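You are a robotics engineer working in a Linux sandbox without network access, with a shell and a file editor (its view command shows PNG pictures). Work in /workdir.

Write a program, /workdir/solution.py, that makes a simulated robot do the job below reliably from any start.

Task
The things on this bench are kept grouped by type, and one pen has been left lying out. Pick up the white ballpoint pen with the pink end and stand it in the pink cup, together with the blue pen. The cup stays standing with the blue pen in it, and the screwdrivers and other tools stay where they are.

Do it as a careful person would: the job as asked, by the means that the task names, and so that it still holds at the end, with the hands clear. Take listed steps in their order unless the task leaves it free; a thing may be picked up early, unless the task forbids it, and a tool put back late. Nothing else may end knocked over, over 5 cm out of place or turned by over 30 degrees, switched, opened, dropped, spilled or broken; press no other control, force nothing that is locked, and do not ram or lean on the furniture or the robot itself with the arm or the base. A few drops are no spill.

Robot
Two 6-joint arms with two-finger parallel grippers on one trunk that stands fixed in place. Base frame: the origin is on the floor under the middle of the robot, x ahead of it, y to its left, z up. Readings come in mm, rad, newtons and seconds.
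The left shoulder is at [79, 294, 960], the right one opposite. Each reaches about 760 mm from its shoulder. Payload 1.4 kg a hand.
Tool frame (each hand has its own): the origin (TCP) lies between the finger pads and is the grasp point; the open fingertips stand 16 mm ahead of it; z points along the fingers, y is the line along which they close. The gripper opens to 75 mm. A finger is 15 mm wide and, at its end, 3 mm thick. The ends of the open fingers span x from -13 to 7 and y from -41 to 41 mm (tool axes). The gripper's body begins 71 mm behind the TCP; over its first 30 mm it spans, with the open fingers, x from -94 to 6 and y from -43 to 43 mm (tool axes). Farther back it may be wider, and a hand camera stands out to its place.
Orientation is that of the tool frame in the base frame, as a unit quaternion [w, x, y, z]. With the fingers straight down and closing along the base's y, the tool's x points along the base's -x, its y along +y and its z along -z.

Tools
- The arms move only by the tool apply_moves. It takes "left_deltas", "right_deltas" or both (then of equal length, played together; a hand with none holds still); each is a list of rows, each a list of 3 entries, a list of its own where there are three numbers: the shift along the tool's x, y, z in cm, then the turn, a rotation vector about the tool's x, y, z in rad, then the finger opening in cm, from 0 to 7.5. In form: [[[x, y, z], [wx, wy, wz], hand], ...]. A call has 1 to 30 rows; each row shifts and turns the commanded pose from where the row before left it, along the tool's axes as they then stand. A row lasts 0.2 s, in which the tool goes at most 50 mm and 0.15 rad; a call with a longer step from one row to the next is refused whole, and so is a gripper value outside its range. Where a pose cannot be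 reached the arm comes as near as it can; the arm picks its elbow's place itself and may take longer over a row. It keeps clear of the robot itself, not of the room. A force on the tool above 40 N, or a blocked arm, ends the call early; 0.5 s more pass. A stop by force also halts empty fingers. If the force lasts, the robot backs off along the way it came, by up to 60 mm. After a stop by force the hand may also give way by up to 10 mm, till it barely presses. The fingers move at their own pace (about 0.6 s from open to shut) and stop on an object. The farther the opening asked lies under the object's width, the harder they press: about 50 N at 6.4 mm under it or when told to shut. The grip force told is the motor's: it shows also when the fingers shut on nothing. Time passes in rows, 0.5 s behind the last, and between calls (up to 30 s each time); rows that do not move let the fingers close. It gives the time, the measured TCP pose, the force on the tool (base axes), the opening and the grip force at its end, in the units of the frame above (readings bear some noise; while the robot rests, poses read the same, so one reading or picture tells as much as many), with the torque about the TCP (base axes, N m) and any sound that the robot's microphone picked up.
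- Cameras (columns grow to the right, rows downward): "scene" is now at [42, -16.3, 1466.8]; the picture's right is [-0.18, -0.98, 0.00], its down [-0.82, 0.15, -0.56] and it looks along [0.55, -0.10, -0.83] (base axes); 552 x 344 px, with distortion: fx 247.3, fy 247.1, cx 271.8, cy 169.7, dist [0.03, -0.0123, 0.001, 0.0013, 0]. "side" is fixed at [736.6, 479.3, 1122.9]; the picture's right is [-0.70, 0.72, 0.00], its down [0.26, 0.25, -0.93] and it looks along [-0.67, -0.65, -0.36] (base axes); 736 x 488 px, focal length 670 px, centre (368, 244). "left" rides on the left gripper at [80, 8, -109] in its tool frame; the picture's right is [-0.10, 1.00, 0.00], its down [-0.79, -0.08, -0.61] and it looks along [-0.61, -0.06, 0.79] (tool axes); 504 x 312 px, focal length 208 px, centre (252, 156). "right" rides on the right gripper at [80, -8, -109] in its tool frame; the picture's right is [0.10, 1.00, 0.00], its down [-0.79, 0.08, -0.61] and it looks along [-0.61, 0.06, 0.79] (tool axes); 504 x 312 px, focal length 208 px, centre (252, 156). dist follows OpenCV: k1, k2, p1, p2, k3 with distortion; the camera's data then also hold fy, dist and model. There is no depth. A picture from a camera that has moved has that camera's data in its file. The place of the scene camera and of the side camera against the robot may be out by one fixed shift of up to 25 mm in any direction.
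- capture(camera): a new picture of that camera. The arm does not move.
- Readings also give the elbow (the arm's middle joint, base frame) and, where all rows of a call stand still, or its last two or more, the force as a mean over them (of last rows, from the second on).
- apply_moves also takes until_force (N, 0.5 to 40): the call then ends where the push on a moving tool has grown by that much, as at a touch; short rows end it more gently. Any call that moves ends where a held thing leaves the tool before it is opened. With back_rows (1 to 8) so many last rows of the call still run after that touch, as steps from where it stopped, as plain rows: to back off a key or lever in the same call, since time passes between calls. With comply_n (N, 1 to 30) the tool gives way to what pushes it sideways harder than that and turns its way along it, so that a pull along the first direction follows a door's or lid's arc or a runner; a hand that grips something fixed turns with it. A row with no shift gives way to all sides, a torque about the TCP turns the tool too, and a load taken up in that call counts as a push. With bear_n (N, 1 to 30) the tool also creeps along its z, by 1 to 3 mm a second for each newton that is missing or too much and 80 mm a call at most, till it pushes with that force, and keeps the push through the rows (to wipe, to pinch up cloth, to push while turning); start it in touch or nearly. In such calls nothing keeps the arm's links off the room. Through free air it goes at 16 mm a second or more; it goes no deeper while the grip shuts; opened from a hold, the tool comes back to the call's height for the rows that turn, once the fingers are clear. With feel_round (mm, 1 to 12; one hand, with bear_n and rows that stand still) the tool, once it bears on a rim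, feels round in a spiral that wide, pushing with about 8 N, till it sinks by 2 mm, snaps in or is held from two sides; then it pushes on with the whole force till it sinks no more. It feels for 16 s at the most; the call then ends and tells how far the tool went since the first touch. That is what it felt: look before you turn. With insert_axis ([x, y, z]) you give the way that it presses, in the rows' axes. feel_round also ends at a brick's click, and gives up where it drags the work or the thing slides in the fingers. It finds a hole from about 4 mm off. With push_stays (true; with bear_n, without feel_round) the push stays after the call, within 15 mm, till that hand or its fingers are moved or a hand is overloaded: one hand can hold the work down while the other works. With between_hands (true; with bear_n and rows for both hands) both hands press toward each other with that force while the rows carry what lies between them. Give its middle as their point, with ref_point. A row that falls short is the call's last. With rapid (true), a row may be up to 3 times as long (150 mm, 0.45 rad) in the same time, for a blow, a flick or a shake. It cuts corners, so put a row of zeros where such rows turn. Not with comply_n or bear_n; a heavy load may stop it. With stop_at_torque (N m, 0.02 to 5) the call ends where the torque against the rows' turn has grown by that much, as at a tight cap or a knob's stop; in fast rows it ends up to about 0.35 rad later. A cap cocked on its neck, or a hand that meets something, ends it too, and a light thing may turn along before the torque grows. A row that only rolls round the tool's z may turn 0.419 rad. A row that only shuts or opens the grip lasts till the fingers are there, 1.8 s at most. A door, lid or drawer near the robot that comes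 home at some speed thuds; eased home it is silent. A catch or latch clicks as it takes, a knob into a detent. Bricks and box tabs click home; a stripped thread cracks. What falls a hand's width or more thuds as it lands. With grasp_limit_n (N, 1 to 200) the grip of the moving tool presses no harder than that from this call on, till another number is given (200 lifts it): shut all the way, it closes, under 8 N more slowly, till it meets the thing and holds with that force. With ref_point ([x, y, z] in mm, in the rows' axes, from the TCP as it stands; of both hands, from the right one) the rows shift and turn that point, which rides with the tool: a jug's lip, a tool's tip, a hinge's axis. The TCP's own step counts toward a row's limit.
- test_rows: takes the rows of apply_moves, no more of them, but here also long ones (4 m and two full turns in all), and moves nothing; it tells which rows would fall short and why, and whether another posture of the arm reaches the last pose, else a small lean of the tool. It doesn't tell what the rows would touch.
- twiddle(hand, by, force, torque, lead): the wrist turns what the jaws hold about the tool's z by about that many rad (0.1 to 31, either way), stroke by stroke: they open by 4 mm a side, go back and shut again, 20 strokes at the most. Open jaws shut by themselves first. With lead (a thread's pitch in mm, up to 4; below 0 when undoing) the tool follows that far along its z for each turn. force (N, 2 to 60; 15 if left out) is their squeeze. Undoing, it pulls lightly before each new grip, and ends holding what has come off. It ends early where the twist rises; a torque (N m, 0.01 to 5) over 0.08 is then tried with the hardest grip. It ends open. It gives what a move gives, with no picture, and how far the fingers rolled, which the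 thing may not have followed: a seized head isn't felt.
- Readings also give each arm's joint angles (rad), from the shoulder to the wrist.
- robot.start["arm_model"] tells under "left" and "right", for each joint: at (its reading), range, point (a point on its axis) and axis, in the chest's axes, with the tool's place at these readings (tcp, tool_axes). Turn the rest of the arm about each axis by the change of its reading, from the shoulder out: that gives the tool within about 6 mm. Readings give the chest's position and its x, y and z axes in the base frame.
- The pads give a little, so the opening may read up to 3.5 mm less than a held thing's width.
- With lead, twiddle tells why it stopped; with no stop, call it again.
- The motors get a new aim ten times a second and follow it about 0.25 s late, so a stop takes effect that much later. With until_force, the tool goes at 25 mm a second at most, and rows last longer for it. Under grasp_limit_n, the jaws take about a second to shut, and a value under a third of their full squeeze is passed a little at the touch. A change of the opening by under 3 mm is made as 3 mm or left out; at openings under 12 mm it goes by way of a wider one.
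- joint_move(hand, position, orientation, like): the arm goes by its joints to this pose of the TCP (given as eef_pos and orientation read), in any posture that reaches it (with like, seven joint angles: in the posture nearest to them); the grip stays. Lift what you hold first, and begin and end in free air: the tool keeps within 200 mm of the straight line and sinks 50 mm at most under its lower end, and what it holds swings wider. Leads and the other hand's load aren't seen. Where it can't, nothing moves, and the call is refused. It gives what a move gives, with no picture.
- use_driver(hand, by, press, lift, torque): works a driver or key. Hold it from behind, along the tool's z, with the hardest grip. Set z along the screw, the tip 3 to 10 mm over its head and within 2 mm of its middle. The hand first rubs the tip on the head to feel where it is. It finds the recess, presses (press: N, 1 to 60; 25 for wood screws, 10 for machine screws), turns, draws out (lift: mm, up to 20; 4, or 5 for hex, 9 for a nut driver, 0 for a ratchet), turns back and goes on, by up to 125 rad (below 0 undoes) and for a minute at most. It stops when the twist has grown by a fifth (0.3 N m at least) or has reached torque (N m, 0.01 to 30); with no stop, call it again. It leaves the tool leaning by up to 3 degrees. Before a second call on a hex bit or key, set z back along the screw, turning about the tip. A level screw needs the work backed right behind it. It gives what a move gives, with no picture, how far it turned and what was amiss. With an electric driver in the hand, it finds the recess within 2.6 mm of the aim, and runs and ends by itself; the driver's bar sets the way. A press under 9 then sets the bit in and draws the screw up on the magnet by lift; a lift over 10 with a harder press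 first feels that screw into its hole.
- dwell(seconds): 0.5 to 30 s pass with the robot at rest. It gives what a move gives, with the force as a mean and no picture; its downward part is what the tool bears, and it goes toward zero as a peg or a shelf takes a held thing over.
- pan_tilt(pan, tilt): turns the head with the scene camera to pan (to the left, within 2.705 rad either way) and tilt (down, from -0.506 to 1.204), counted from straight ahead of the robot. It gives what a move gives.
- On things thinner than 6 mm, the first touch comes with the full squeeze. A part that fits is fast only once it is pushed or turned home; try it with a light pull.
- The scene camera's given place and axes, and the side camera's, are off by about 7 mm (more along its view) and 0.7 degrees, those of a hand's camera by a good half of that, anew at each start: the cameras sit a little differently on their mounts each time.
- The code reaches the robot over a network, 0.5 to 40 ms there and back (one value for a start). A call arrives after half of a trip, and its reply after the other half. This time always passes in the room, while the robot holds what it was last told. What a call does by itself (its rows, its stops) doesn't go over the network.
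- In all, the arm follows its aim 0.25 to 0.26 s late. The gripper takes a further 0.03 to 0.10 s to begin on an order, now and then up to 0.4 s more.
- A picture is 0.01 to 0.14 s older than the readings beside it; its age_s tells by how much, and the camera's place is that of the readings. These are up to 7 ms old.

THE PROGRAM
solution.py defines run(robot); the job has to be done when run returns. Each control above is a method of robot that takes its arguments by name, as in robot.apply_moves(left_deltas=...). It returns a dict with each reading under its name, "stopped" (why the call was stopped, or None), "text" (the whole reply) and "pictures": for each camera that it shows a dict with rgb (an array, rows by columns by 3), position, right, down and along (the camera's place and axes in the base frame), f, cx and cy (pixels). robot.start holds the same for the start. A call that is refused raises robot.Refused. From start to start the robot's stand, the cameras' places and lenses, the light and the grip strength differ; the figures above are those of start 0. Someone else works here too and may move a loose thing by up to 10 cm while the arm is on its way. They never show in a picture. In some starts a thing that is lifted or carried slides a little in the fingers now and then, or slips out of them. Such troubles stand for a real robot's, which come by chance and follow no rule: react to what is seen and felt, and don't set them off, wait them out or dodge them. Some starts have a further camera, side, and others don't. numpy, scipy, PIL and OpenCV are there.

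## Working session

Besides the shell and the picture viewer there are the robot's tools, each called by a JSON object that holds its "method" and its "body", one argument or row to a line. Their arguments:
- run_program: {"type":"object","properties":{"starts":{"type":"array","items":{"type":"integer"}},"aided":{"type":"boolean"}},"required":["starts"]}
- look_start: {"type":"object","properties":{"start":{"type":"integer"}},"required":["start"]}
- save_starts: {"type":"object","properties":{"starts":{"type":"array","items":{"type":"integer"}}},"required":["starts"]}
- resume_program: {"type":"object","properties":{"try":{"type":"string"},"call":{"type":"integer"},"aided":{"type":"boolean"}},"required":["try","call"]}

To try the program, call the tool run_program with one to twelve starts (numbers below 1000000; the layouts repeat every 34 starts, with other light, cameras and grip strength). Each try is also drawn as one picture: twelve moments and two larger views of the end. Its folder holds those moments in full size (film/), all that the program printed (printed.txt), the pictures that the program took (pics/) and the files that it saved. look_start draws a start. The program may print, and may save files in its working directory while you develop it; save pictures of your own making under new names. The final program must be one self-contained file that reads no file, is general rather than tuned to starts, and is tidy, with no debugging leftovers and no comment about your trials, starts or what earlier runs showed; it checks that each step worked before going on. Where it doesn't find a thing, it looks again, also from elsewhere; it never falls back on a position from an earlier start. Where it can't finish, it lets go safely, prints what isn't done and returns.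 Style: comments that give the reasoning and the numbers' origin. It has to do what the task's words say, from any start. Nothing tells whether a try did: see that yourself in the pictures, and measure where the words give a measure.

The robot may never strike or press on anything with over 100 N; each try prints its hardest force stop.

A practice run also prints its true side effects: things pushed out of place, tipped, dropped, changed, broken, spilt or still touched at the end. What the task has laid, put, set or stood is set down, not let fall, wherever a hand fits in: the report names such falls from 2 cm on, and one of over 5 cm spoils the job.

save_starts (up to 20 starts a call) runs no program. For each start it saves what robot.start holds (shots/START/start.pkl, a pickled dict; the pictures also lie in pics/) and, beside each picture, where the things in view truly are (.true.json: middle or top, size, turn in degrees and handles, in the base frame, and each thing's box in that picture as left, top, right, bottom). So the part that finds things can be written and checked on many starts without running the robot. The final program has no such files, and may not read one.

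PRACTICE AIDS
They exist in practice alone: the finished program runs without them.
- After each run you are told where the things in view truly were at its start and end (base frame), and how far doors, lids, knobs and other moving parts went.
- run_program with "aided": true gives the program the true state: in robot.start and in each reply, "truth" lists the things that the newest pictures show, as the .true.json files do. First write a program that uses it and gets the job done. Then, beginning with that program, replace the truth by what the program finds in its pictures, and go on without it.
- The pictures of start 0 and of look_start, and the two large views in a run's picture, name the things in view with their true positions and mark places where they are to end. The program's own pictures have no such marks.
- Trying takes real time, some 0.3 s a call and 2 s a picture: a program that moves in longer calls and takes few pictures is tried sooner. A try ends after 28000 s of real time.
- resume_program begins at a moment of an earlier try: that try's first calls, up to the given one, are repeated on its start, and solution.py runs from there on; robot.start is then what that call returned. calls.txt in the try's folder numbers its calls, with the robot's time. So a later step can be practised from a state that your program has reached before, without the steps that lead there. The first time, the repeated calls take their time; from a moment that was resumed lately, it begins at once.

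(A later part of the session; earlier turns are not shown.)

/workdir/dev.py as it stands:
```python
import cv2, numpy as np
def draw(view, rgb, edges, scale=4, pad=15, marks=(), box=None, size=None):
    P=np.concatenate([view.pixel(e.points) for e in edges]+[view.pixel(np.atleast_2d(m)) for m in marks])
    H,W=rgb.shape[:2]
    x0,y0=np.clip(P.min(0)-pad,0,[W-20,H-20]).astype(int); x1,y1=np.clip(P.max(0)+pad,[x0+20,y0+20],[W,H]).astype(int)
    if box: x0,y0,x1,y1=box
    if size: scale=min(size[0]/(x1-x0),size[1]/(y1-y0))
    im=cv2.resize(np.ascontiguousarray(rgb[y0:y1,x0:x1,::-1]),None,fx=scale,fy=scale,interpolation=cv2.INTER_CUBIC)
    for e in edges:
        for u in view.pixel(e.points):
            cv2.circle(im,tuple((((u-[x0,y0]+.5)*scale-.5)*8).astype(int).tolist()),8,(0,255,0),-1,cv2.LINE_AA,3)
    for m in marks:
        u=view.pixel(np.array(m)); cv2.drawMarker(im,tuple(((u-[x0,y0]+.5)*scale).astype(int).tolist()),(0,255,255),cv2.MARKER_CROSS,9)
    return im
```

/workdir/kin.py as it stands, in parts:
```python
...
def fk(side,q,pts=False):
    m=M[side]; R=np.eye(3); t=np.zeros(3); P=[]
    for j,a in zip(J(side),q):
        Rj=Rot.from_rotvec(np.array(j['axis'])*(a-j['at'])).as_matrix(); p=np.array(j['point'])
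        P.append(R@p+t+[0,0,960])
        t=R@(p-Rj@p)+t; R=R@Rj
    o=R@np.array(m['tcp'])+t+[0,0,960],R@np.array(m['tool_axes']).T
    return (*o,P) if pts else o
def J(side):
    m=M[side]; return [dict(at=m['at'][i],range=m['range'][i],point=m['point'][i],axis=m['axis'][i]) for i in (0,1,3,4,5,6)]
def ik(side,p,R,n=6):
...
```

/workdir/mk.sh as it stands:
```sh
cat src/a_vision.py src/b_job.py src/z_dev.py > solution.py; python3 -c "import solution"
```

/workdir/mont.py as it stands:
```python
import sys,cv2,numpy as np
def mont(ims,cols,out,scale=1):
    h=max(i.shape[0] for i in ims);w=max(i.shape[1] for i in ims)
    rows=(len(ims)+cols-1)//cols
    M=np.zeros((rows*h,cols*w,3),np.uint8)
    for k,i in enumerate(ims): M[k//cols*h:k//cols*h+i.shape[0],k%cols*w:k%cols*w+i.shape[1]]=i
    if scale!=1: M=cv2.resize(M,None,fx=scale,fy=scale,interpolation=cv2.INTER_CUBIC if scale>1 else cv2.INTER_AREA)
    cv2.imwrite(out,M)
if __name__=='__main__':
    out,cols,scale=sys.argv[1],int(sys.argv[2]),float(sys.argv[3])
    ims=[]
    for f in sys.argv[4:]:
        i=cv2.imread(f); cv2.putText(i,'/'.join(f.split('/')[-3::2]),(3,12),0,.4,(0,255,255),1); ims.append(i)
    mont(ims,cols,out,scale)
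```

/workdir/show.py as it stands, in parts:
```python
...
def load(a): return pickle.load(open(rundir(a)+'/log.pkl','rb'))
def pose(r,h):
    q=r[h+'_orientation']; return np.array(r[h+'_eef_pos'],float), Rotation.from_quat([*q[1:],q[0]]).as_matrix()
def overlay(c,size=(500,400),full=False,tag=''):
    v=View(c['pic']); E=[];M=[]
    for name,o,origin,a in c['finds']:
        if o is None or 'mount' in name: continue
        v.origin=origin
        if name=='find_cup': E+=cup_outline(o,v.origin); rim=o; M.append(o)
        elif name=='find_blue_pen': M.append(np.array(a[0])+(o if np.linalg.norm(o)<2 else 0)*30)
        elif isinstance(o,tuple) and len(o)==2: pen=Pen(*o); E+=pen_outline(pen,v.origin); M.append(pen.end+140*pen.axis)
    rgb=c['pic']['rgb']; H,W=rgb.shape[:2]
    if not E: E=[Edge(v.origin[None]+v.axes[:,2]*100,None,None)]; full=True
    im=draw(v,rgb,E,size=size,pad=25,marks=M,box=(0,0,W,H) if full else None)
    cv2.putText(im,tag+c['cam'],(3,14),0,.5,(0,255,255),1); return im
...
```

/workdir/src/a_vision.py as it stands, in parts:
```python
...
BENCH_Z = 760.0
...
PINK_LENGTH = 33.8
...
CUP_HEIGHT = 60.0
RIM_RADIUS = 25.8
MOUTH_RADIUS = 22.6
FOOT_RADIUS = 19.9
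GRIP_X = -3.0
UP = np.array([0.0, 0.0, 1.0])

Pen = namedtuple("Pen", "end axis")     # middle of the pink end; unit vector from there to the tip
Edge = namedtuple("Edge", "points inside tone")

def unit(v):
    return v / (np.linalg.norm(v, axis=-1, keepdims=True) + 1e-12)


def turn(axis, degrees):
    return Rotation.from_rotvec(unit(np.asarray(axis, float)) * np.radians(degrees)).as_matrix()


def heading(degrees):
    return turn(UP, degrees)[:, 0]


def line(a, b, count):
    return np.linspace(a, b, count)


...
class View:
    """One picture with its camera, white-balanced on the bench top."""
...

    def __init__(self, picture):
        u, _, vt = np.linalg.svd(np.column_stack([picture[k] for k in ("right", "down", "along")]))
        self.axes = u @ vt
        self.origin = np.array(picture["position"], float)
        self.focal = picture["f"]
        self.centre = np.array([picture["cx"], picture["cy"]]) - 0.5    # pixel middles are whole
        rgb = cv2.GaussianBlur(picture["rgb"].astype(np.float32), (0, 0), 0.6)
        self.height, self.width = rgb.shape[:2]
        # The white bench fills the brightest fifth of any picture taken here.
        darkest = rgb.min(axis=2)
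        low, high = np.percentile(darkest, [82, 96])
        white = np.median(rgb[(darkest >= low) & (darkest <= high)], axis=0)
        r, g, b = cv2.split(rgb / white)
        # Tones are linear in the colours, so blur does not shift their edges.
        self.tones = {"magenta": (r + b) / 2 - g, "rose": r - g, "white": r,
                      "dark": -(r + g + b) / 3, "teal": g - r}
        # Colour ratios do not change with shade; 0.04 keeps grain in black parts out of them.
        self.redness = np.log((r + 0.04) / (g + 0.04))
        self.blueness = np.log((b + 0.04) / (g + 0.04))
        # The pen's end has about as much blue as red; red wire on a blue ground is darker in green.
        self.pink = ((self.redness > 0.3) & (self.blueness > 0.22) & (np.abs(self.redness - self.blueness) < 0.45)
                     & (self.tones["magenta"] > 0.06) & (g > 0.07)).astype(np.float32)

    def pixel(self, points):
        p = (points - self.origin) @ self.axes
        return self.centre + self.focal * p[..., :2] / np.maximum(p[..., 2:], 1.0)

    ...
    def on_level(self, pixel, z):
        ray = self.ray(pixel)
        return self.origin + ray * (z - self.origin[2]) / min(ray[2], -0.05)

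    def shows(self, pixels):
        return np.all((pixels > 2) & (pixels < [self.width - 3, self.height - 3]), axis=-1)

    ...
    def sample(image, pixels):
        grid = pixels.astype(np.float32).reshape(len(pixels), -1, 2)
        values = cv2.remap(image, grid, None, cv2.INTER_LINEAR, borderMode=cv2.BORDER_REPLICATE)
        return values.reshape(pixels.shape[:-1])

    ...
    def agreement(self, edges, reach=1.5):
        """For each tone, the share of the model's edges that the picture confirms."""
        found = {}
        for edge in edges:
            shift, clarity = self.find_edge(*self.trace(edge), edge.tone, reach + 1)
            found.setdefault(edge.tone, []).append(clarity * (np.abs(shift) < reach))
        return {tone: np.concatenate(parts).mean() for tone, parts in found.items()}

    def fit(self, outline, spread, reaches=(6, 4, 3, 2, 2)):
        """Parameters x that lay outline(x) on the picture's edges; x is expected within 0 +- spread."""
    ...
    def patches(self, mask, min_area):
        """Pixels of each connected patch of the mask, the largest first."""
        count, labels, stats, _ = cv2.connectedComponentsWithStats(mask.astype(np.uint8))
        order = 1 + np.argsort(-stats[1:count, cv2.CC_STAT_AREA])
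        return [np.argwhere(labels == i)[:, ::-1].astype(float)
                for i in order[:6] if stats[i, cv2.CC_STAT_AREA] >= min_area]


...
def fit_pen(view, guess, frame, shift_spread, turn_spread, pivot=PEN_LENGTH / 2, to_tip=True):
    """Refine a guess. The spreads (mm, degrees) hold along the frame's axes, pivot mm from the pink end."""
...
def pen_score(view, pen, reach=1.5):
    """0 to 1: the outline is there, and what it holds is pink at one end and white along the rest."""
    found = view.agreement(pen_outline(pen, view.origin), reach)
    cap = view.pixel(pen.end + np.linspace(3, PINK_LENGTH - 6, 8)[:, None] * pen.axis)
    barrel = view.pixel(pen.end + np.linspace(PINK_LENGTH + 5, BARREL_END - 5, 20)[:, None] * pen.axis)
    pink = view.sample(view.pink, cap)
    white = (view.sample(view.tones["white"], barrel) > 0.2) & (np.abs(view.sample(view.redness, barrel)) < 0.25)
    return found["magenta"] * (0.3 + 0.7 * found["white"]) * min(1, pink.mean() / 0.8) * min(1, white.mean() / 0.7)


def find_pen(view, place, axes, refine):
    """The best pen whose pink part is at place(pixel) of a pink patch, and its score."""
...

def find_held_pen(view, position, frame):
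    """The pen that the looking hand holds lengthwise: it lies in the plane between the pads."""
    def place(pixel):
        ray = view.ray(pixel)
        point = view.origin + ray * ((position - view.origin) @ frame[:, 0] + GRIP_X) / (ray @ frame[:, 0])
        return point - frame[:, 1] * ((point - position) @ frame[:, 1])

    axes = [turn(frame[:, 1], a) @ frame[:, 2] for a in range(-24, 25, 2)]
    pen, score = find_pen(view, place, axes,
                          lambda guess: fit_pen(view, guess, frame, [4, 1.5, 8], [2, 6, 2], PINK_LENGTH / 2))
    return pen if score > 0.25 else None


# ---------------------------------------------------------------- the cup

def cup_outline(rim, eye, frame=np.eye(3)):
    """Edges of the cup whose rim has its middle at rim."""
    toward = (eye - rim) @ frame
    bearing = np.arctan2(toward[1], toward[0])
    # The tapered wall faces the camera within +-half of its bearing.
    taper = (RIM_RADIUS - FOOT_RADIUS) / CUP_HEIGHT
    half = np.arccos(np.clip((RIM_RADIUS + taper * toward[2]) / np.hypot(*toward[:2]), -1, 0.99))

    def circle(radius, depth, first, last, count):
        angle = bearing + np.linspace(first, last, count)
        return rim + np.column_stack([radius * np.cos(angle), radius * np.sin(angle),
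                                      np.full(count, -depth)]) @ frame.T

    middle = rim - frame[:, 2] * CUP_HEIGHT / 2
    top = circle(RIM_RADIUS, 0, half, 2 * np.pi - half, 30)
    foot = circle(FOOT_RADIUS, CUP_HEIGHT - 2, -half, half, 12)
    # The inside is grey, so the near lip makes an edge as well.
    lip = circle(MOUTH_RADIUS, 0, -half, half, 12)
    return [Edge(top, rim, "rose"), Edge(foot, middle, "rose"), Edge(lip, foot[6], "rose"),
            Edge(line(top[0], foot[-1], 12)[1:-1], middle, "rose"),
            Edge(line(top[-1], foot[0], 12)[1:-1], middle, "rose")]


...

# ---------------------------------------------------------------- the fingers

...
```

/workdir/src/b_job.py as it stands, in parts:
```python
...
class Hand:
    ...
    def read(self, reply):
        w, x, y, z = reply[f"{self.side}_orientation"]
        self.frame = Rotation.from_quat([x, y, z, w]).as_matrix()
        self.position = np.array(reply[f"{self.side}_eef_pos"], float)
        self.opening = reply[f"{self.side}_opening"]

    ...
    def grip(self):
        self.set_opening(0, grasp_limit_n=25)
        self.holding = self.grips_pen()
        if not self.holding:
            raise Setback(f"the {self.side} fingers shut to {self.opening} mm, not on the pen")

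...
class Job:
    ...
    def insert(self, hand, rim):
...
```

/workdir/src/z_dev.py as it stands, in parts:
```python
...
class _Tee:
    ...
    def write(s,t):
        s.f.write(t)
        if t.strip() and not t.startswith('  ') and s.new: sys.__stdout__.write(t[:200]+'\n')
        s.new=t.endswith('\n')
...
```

View /workdir/v/a.png

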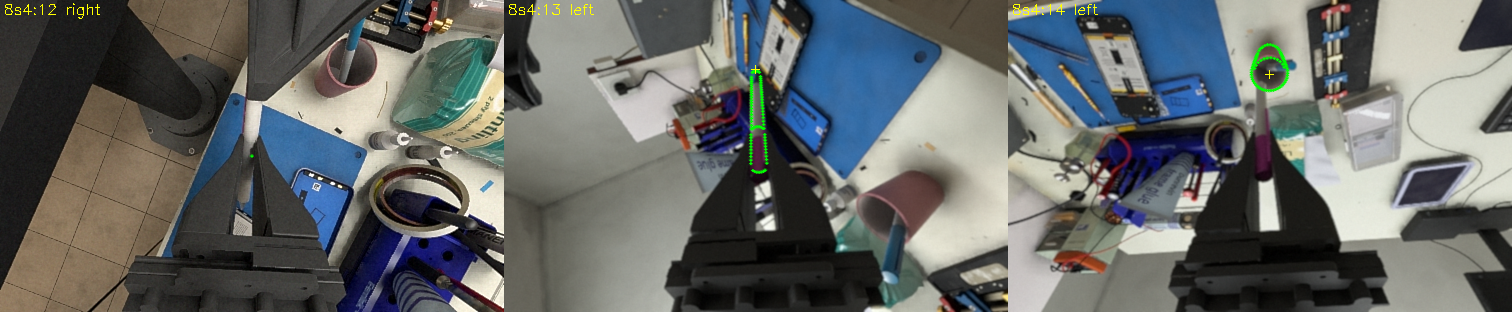

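```bash
cd /workdir && cat > t10.py <<'E'
from kin import *
import sys; sys.path.insert(0,'src')
from a_vision import turn,UP,unit
PD=np.diag([-1.,1,-1])
z=985
for t in(10,15,20,25,30,35,40):
    out=[]
    for r in(250,350,400,430,460,500,530,570,620):
        q,err=ik('left',np.array([60+r,300,z]),turn([0,1,0],-t)@PD,2); out.append(f"{r}:{np.degrees(q[3]):.0f}/{err:.0f}")
    print(t,*out)
print([np.degrees(j['range']).round() for j in J('left')])
for place in((300,-50,890),(350,-7,890),(350,-70,890),(320,0,890),(300,50,890)):
  for yaw,slant in((70,0),(70,18),(80,18),(90,18)):
    A=turn(UP,-yaw)@turn([0,1,0],35)@PD; pA=np.array(place,float)
    end=pA+A@[68,0,11]; ax=-A[:,0]; x=A[:,1]*-np.sign(A[0,1])
    B=np.c_[x,np.cross(ax,x),ax]@turn([0,1,0],-slant)
    qa,ea=ik('right',pA,A,2); qb,eb=ik('left',end+B@[3,0,12],B,2); qc,ec=ik('left',end+B@[3,0,-70],B,2)
    print(place,yaw,slant,(B.T@ax).round(2),'A',np.degrees(qa).round(),round(ea),'B',np.degrees(qb).round(),round(eb),np.degrees(qc).round(),round(ec),fk('right',qa,True)[2][4].round())
E
python3 t10.py
```

```text
10 250:68/0 350:70/0 400:76/0 430:81/0 460:88/5 500:88/25 530:87/41 570:80/64 620:72/93
15 250:63/0 350:64/0 400:68/0 430:72/0 460:78/0 500:88/11 530:85/28 570:78/51 620:70/79
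20 250:58/0 350:57/0 400:60/0 430:63/0 460:68/0 500:81/0 530:83/15 570:76/38 620:68/66
25 250:54/0 350:51/0 400:53/0 430:55/0 460:58/0 500:66/0 530:81/2 570:75/24 620:66/52
30 250:49/0 350:44/0 400:45/0 430:47/0 460:49/0 500:55/0 530:61/0 570:73/11 620:64/39
35 250:44/0 350:38/0 400:38/0 430:39/0 460:41/0 500:45/0 530:49/0 570:62/0 620:62/25
40 250:40/0 350:31/0 400:30/0 430:31/0 460:32/0 500:35/0 530:39/0 570:47/0 620:60/12
[array([-148.,  173.]), array([-88., 118.]), array([  2., 175.]), array([-88.,  88.]), array([  2., 178.]), array([-118.,  118.])]
(300, -50, 890) 70 0 [-0. -0.  1.] A [ 24.  17. 120.  40.  55.  95.] 0 B [ 37.   0. 145. -16.  63.  69.] 0 [ 27. -20. 147.   7.  56.  62.] 0 [ 381. -158. 1003.]
(300, -50, 890) 70 18 [ 0.31 -0.    0.95] A [ 24.  17. 120.  40.  55.  95.] 0 B [ 46.  -6. 153. -23.  88.  77.] 0 [ 45. -35. 157.   1.  87.  76.] 0 [ 381. -158. 1003.]
(300, -50, 890) 80 18 [0.31 0.   0.95] A [ 25.  11. 128.  31.  56. 108.] 0 B [ 39.  -2. 149. -22.  74.  67.] 0 [ 33. -27. 153.   0.  69.  63.] 0 [ 358. -163. 1008.]
(300, -50, 890) 90 18 [ 0.31 -0.    0.95] A [ 25.   6. 134.  24.  58. 118.] 7 B [ 34.   3. 142. -17.  62.  57.] 0 [ 24. -17. 146.   3.  54.  50.] 0 [ 340. -169. 1011.]
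(350, -7, 890) 70 0 [-0. -0.  1.] A [ 27.  28. 103.  44.  55.  98.] 0 B [ 24.   5. 139.  -8.  54.  59.] 0 [ 12. -10. 139.  14.  46.  48.] 0 [ 430. -113. 1004.]
(350, -7, 890) 70 18 [ 0.31 -0.    0.95] A [ 27.  28. 103.  44.  55.  98.] 0 B [ 31.  -3. 150. -22.  75.  68.] 0 [ 24. -29. 154.   0.  70.  64.] 0 [ 430. -113. 1004.]
(350, -7, 890) 80 18 [0.31 0.   0.95] A [ 28.  23. 112.  33.  57. 111.] 0 B [ 26.   2. 144. -18.  63.  58.] 0 [ 16. -19. 147.   3.  56.  51.] 0 [ 407. -119. 1009.]
(350, -7, 890) 90 18 [ 0.31 -0.    0.95] A [ 27.  19. 117.  28.  58. 118.] 15 B [ 22.   8. 135. -10.  53.  48.] 0 [ 11.  -7. 137.  11.  45.  38.] 0 [ 396. -127. 1011.]
(350, -70, 890) 70 0 [-0. -0.  1.] A [ 18.  25. 108.  49.  55.  87.] 0 B [ 34.  11. 133. -13.  61.  67.] 0 [ 26.  -6. 137.   4.  55.  61.] 0 [ 433. -182. 1000.]
(350, -70, 890) 70 18 [ 0.31 -0.    0.95] A [ 18.  25. 108.  49.  55.  87.] 0 B [ 42.   5. 142. -23.  84.  74.] 0 [ 40. -19. 149.  -7.  83.  73.] 0 [ 433. -182. 1000.]
(350, -70, 890) 80 18 [0.31 0.   0.95] A [ 18.  19. 116.  39.  55. 100.] 0 B [ 36.   8. 137. -20.  72.  65.] 0 [ 30. -13. 144.  -5.  67.  62.] 0 [ 410. -187. 1005.]
(350, -70, 890) 90 18 [ 0.31 -0.    0.95] A [ 19.  14. 125.  29.  57. 113.] 0 B [ 32.  13. 130. -14.  60.  56.] 0 [ 24.  -4. 135.   1.  54.  50.] 0 [ 387. -189. 1010.]
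(320, 0, 890) 70 0 [-0. -0.  1.] A [ 30.  24. 111.  39.  56. 102.] 0 B [ 25.  -1. 146.  -9.  55.  60.] 0 [ 12. -18. 144.  16.  46.  48.] 0 [ 399. -104. 1006.]
(320, 0, 890) 70 18 [ 0.31 -0.    0.95] A [ 30.  24. 111.  39.  56. 102.] 0 B [ 33. -10. 156. -21.  77.  69.] 0 [ 27. -39. 158.   6.  72.  66.] 0 [ 399. -104. 1006.]
(320, 0, 890) 80 18 [0.31 0.   0.95] A [ 31.  18. 119.  29.  58. 115.] 0 B [ 27.  -5. 150. -18.  64.  60.] 0 [ 16. -27. 152.   7.  56.  52.] 0 [ 376. -110. 1011.]
(320, 0, 890) 90 18 [ 0.31 -0.    0.95] A [ 30.  16. 122.  26.  58. 118.] 24 B [ 23.   1. 143. -11.  53.  49.] 0 [ 11. -15. 142.  13.  45.  37.] 0 [ 373. -122. 1011.]
(300, 50, 890) 70 0 [-0. -0.  1.] A [ 38.  25. 109.  34.  57. 112.] 0 B [ 15. -10. 151.  -1.  48.  51.] 0 [ -1. -22. 145.  33.  39.  31.] 0 [ 375.  -50. 1010.]
(300, 50, 890) 70 18 [ 0.31 -0.    0.95] A [ 38.  25. 109.  34.  57. 112.] 0 B [ 23. -23. 163. -14.  69.  64.] 0 [ 10. -51. 160.  21.  58.  54.] 0 [ 375.  -50. 1010.]
(300, 50, 890) 80 18 [0.31 0.   0.95] A [ 38.  22. 114.  29.  58. 118.] 17 B [ 17. -15. 157. -11.  57.  52.] 0 [  1. -34. 153.  22.  45.  38.] 0 [ 368.  -60. 1011.]
(300, 50, 890) 90 18 [ 0.31 -0.    0.95] A [ 36.  21. 115.  28.  58. 118.] 49 B [ 14.  -6. 148.  -4.  47.  40.] 0 [ -2. -19. 143.  28.  38.  21.] 0 [ 372.  -74. 1011.]
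```

```bash
cd /workdir && python3 - <<'E'
from show import *
def crop(r,i,box,s):
    im=load(r)[i]['pic']['rgb'][box[1]:box[3],box[0]:box[2],::-1]
    return cv2.resize(np.ascontiguousarray(im),None,fx=s,fy=s,interpolation=cv2.INTER_CUBIC)
mont([crop('8s3',0,(210,0,300,180),3),crop('8s2',1,(210,0,300,180),3),crop('8s4',13,(210,20,300,200),3),crop('8s4',14,(210,20,300,200),3),crop('8s3',10,(210,20,300,200),3)],5,'v/a.png')
for r,i in(('8s2',9),('8s3',9),('8s4',9)):
    v=View(load(r)[i]['pic'])
    for n,(x,y) in dict(finger=(262,20),floor=(200,15),base=(185,110),mat=(300,130)).items():
        print(r,n,round(-v.tones['dark'][y,x],2),v.redness[y,x].round(2),v.blueness[y,x].round(2),end=' | ')
    print()
E
sed -n 28,44p runs/008_start4/trace.txt | cut -c1-150
```

```text
8s2 finger 0.51 0.01 0.04 | 8s2 floor 0.68 0.12 -0.12 | 8s2 base 0.21 0.02 0.01 | 8s2 mat 0.83 -0.56 0.42 | 
8s3 finger 0.6 -0.02 0.05 | 8s3 floor 0.71 0.09 -0.09 | 8s3 base 0.23 -0.0 0.06 | 8s3 mat 0.83 -0.62 0.43 | 
8s4 finger 0.48 -0.02 0.05 | 8s4 floor 0.63 0.1 -0.13 | 8s4 base 0.16 0.01 0.05 | 8s4 mat 0.73 -0.59 0.46 | 
  #21 t21.1 r n3 [356.6, -88.7, 818.8] F[-0.6, 0.3, -2.4] op9.0 
  #22 t24.0 r n12 [351.5, -69.2, 891.6] F[5.2, 1.4, -1.3] op9.0 
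  #23 CAP3 right PEN=[351.0, -64.0, 882.0]/-149.0/61 CUP=[410.0, 50.0, 790.0]/-90.0/0 GEL=[404.0, 62.0, 815.0]/-96.0/27
  #24 t27.0 l n12 [305.2, 41.2, 962.6] F[2.6, 0.8, 2.2] op40.2 
  #25 CAP4 left PEN=[351.0, -64.0, 882.0]/-149.0/61 CUP=[410.0, 50.0, 790.0]/-90.0/0 GEL=[404.0, 62.0, 815.0]/-96.0/27
   > find_offered_pen end [332.0, -10.9, 924.5] axis [0.311, -0.82, -0.48] score 0.34
  #26 CAP5 right PEN=[351.0, -64.0, 882.0]/-149.0/61 CUP=[410.0, 50.0, 790.0]/-90.0/0 GEL=[404.0, 62.0, 815.0]/-96.0/27
  #27 t28.2 l n3 [322.0, 3.9, 934.3] F[-1.3, 1.5, 2.7] op40.2 
  #28 CAP6 left PEN=[351.0, -64.0, 882.0]/-149.0/61 CUP=[410.0, 50.0, 790.0]/-90.0/0 GEL=[404.0, 62.0, 815.0]/-96.0/27
   > find_offered_pen end [331.5, -10.7, 923.2] axis [0.311, -0.82, -0.48] score 0.30
  #29 CAP7 right PEN=[351.0, -64.0, 882.0]/-149.0/61 CUP=[410.0, 50.0, 790.0]/-90.0/0 GEL=[404.0, 62.0, 815.0]/-96.0/27
  #30 t29.3 l n2 [328.7, -20.6, 914.3] F[-3.7, 3.8, 1.2] op40.2 
  #31 t30.1 l n1 [333.0, -22.7, 917.1] F[2.5, 0.1, -0.5] op40.2 
  #32 CAP8 left PEN=[351.0, -64.0, 882.0]/-149.0/61 CUP=[410.0, 50.0, 790.0]/-90.0/0 GEL=[404.0, 62.0, 815.0]/-96.0/27
   > find_offered_pen end [331.5, -10.5, 923.0] axis [0.311, -0.82, -0.48] score 0.27
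  #33 CAP9 right PEN=[351.0, -64.0, 882.0]/-149.0/61 CUP=[410.0, 50.0, 790.0]/-90.0/0 GEL=[404.0, 62.0, 815.0]/-96.0/27
  #34 t31.0 l n1 [335.7, -30.0, 910.7] F[-2.6, 2.7, -1.2] op40.2 
```

View /workdir/v/a.png

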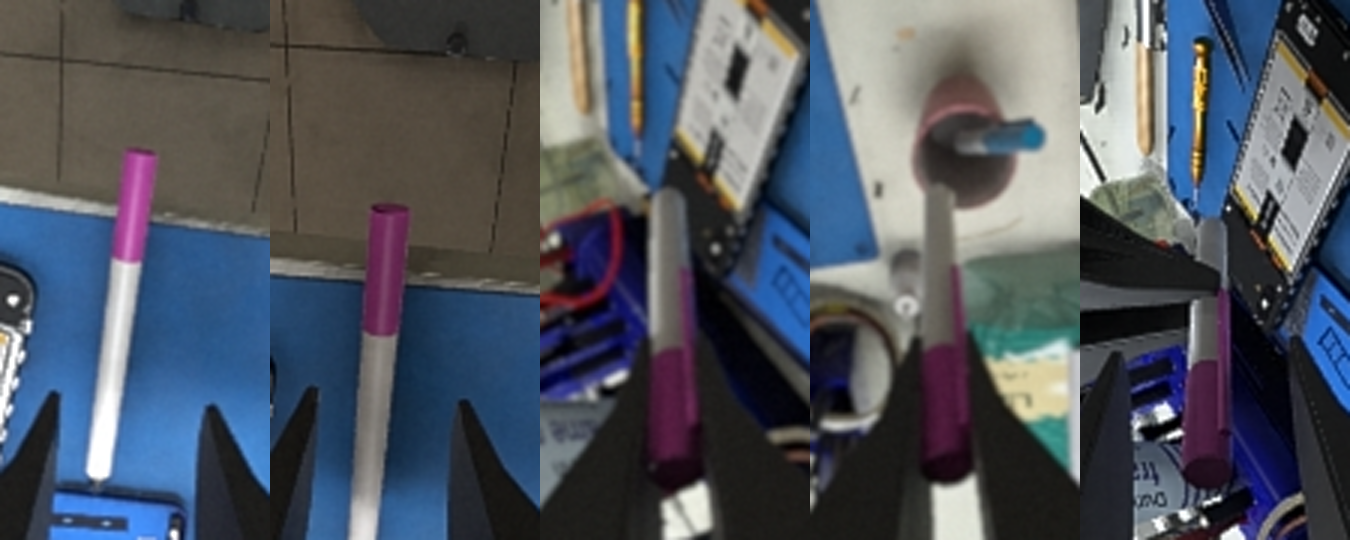

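```bash
cd /workdir && python3 - <<'E'
s=open('src/a_vision.py').read()
s=s.replace('''GRIP_X = -3.0
''','''GRIP_X = -5.0
''')
s=s.replace('''Edge = namedtuple''','''Cup = namedtuple("Cup", "rim axis")     # middle of the rim; unit vector out of the mouth
Edge = namedtuple''')
s=s.replace('''    def __init__(self, picture):''','''    def __init__(self, picture, cast=None):''')
s=s.replace('''        r, g, b = cv2.split(rgb / white)
''','''        self.cast = white / white.mean() if cast is None else cast
        r, g, b = cv2.split((rgb / (self.cast * white.mean())).astype(np.float32))
''')
s=s.replace('''& (self.tones["magenta"] > 0.06) & (g > 0.07)).astype''','''& (self.tones["magenta"] > 0.04)).astype''')
s=s.replace('''self.pink = ((self.redness > 0.3) & (self.blueness > 0.22) & (np.abs(self.redness - self.blueness) < 0.45)''','''self.pink = ((self.redness > 0.3) & (self.blueness > 0.22) & (np.abs(self.redness - self.blueness) < 0.45)''')
s=s.replace('''(view.sample(view.tones["white"], barrel) > 0.2)''','''(view.sample(view.tones["white"], barrel) > 0.12)''')
a=s.index('def find_held_pen'); b=s.index('# ---------------------------------------------------------------- the cup')
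s=s[:a]+'''def find_held_pen(view, position, frame, grip):
    """The pen that the looking hand holds lengthwise, in tool axes; grip is how it was last known to sit.

    It lies in the plane between the pads, which the camera sees nearly edge-on. The bearings of its end
    and of the barrel's end, with the place where it crosses the pads, fix it in that plane.
    """
    pads = grip.end + grip.axis * PINK_LENGTH / 2

    def place(pixel):
        origin, ray = frame.T @ (view.origin - position), frame.T @ view.ray(pixel)
        point = origin + ray * (pads[0] - origin[0]) / min(ray[0], -0.1)
        return position + frame @ (point * [1, 0, 1])

    axes = [frame @ turn([0, 1, 0], a) @ grip.axis for a in range(-24, 25, 2)]
    pen, score = find_pen(view, place, axes,
                          lambda guess: fit_pen(view, guess, frame, [1.5, 1.5, 8], [2, 6, 2], PINK_LENGTH / 2))
    return Pen(frame.T @ (pen.end - position), frame.T @ pen.axis) if score > 0.2 else None


'''+s[b:]
a=s.index('def cup_outline'); b=s.index('# ---------------------------------------------------------------- the fingers')
s=s[:a]+'''def cup_outline(cup, eye):
    toward = eye - cup.rim
    front = unit(toward - cup.axis * (toward @ cup.axis))
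    side = np.cross(cup.axis, front)
    # The tapered wall faces the camera within +-half of its bearing.
    taper = (RIM_RADIUS - FOOT_RADIUS) / CUP_HEIGHT
    half = np.arccos(np.clip((RIM_RADIUS + taper * toward @ cup.axis) / (toward @ front + 1e-6), -1, 0.99))

    def circle(radius, depth, first, last, count):
        angle = np.linspace(first, last, count)[:, None]
        return cup.rim - cup.axis * depth + radius * (np.cos(angle) * front + np.sin(angle) * side)

    middle = cup.rim - cup.axis * CUP_HEIGHT / 2
    top = circle(RIM_RADIUS, 0, half, 2 * np.pi - half, 30)
    foot = circle(FOOT_RADIUS, CUP_HEIGHT - 2, -half, half, 12)
    # The inside is grey, so the near lip makes an edge as well.
    lip = circle(MOUTH_RADIUS, 0, -half, half, 12)
    return [Edge(top, cup.rim, "rose"), Edge(foot, middle, "rose"), Edge(lip, foot[6], "rose"),
            Edge(line(top[0], foot[-1], 12)[1:-1], middle, "rose"),
            Edge(line(top[-1], foot[0], 12)[1:-1], middle, "rose")]


def fit_cup(view, guess):
    def posed(x):
        return Cup(guess.rim + x[:3], Rotation.from_rotvec([*x[3:], 0], degrees=True).apply(guess.axis))

    return posed(view.fit(lambda x: cup_outline(posed(x), view.origin), np.array([15, 15, 10, 3, 3.0])))


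def find_cup(view):
    def score(cup, reach=1.5):
        return view.agreement(cup_outline(cup, view.origin), reach)["rose"]

    mask = ((view.redness > 0.17) & (view.redness < 0.8) & (view.blueness > -0.08) & (view.blueness < 0.3)
            & (view.tones["rose"] > 0.04))
    cups = []
    for patch in view.patches(mask, 40):
        middle = view.on_level((patch.min(axis=0) + patch.max(axis=0)) / 2, BENCH_Z + CUP_HEIGHT * 0.6)
        guesses = [Cup(middle + [dx, dy, CUP_HEIGHT * 0.4], UP) for dx in range(-18, 19, 6) for dy in range(-18, 19, 6)]
        cups.append(fit_cup(view, max(guesses, key=lambda cup: score(cup, 3))))
    return max((cup for cup in cups if score(cup) > 0.5), key=score, default=None)


def find_blue_pen(view, cup):
    """The level direction in which the blue pen leans out of the cup, or None."""
    teal = ((view.redness < -0.5) & (view.blueness > 0.03) & (view.blueness < 0.45)).astype(np.float32)
    best, best_score = None, 0.3
    for bearing in range(0, 360, 6):
        lean = heading(bearing)
        # It rests on the rim and leans by up to 27 degrees; its cap reaches 50 mm beyond the rim.
        for tilt in (15, 21, 27):
            axis = cup.axis * np.cos(np.radians(tilt)) + lean * np.sin(np.radians(tilt))
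            cap = cup.rim + lean * (MOUTH_RADIUS - 6) + np.linspace(0, 46, 12)[:, None] * axis
            side = unit(np.cross(axis, cap[6] - view.origin))
            on, left, right = (view.sample(teal, view.pixel(cap + side * s)).mean() for s in (0, -9, 9))
            score = on - (left + right) / 2
            if score > best_score:
                best, best_score = lean, score
    return best


'''+s[b:]
s+='''

def finger_grey(view, position, frame):
    """Where the picture has the colour of the looking hand's own fingers."""
    own = view.pixel(position + np.array([[5, y, z] for y in (-9, 9) for z in range(-44, -23, 4)]) @ frame.T)
    red, blue, dark = (np.median(view.sample(image, own)) for image in (view.redness, view.blueness, view.tones["dark"]))
    return (np.abs(view.redness - red) < 0.08) & (np.abs(view.blueness - blue) < 0.1) & (view.tones["dark"] > 1.9 * dark)


def find_other_finger(view, grey, grey_before, position, frame, opening):
    """How far the other hand stands off its supposed pose, in its own axes, or None.

    The nearer of its fingers is seen flat-on, as a grey wedge that was not there before.
    """
    evidence = np.where(grey, ~grey_before, -1.0).astype(np.float32)
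    y = np.sign((view.origin - position) @ frame[:, 1]) * (opening / 2 + 1.5)
    x, z = (grid.ravel() for grid in np.mgrid[-44:14:2.0, -24:24:2.0])
    inside = (x < 5) & (z < 15.5) & (x > -7 - 0.65 * (15.5 - z))
    points = np.column_stack([x, np.full(len(x), y), z])
    offsets = np.array([[dx, 0, dz] for dx in range(-30, 31) for dz in range(-30, 31)], float)
    pixels = view.pixel(position + (offsets[:, None] + points) @ frame.T)
    seen = view.sample(evidence, pixels) * view.shows(pixels)
    # Grey counts for the wedge and against its surroundings; other colours count against the wedge.
    scores = seen[:, inside].sum(axis=1) - np.maximum(seen[:, ~inside], 0).sum(axis=1)
    return offsets[np.argmax(scores)] if scores.max() > 20 else None
'''
open('src/a_vision.py','w').write(s)
E
sed -i 's/E+=cup_outline(o,v.origin); rim=o; M.append(o)/E+=cup_outline(Cup(*o),v.origin); M.append(o[0])/; s/M.append(np.array(a\[0\])+(o if np.linalg.norm(o)<2 else 0)\*30)/M.append(np.array(a[0][0])+o*30)/' show.py
python3 - <<'E'
import os; os.chdir('/workdir')
from show import *
ims=[]
for r,idx in(('8s2',(7,9)),('8s3',(7,9)),('8s4',(7,9,11))):
    L=load(r); cast=None
    pa,Ra=pose(L[3]['r'],'right'); v0=View(L[3]['pic']); g0=finger_grey(v0,pa,Ra)
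    for i in idx:
        c=L[i]; v=View(c['pic'],v0.cast); g=finger_grey(v,pa,Ra); pb,Rb=pose(c['r'],'left')
        o=find_other_finger(v,g,g0,pb,Rb,40); print(r,i,o)
        im=np.ascontiguousarray(c['pic']['rgb'][:,:,::-1]).copy(); im[g&~g0]=im[g&~g0]//2+np.uint8([0,0,127]); im[g&g0]=im[g&g0]//2+np.uint8([127,0,0])
        if o is not None:
            y=np.sign((v.origin-pb)@Rb[:,1])*21.5
            P=v.pixel(pb+(np.array([[5,y,-24],[5,y,15.5],[-7,y,15.5],[-7-.65*39.5,y,-24]])+o)@Rb.T); cv2.polylines(im,[P.round().astype(int)],False,(0,255,0),1)
        ims.append(im[:220,150:370])
mont(ims,7,'v/a.png')
E
```

```text
8s2 7 None
8s2 9 [8. 0. 3.]
8s3 7 None
8s3 9 [-1.  0. -4.]
8s4 7 None
8s4 9 [3. 0. 0.]
8s4 11 [ 2.  0. -2.]
```

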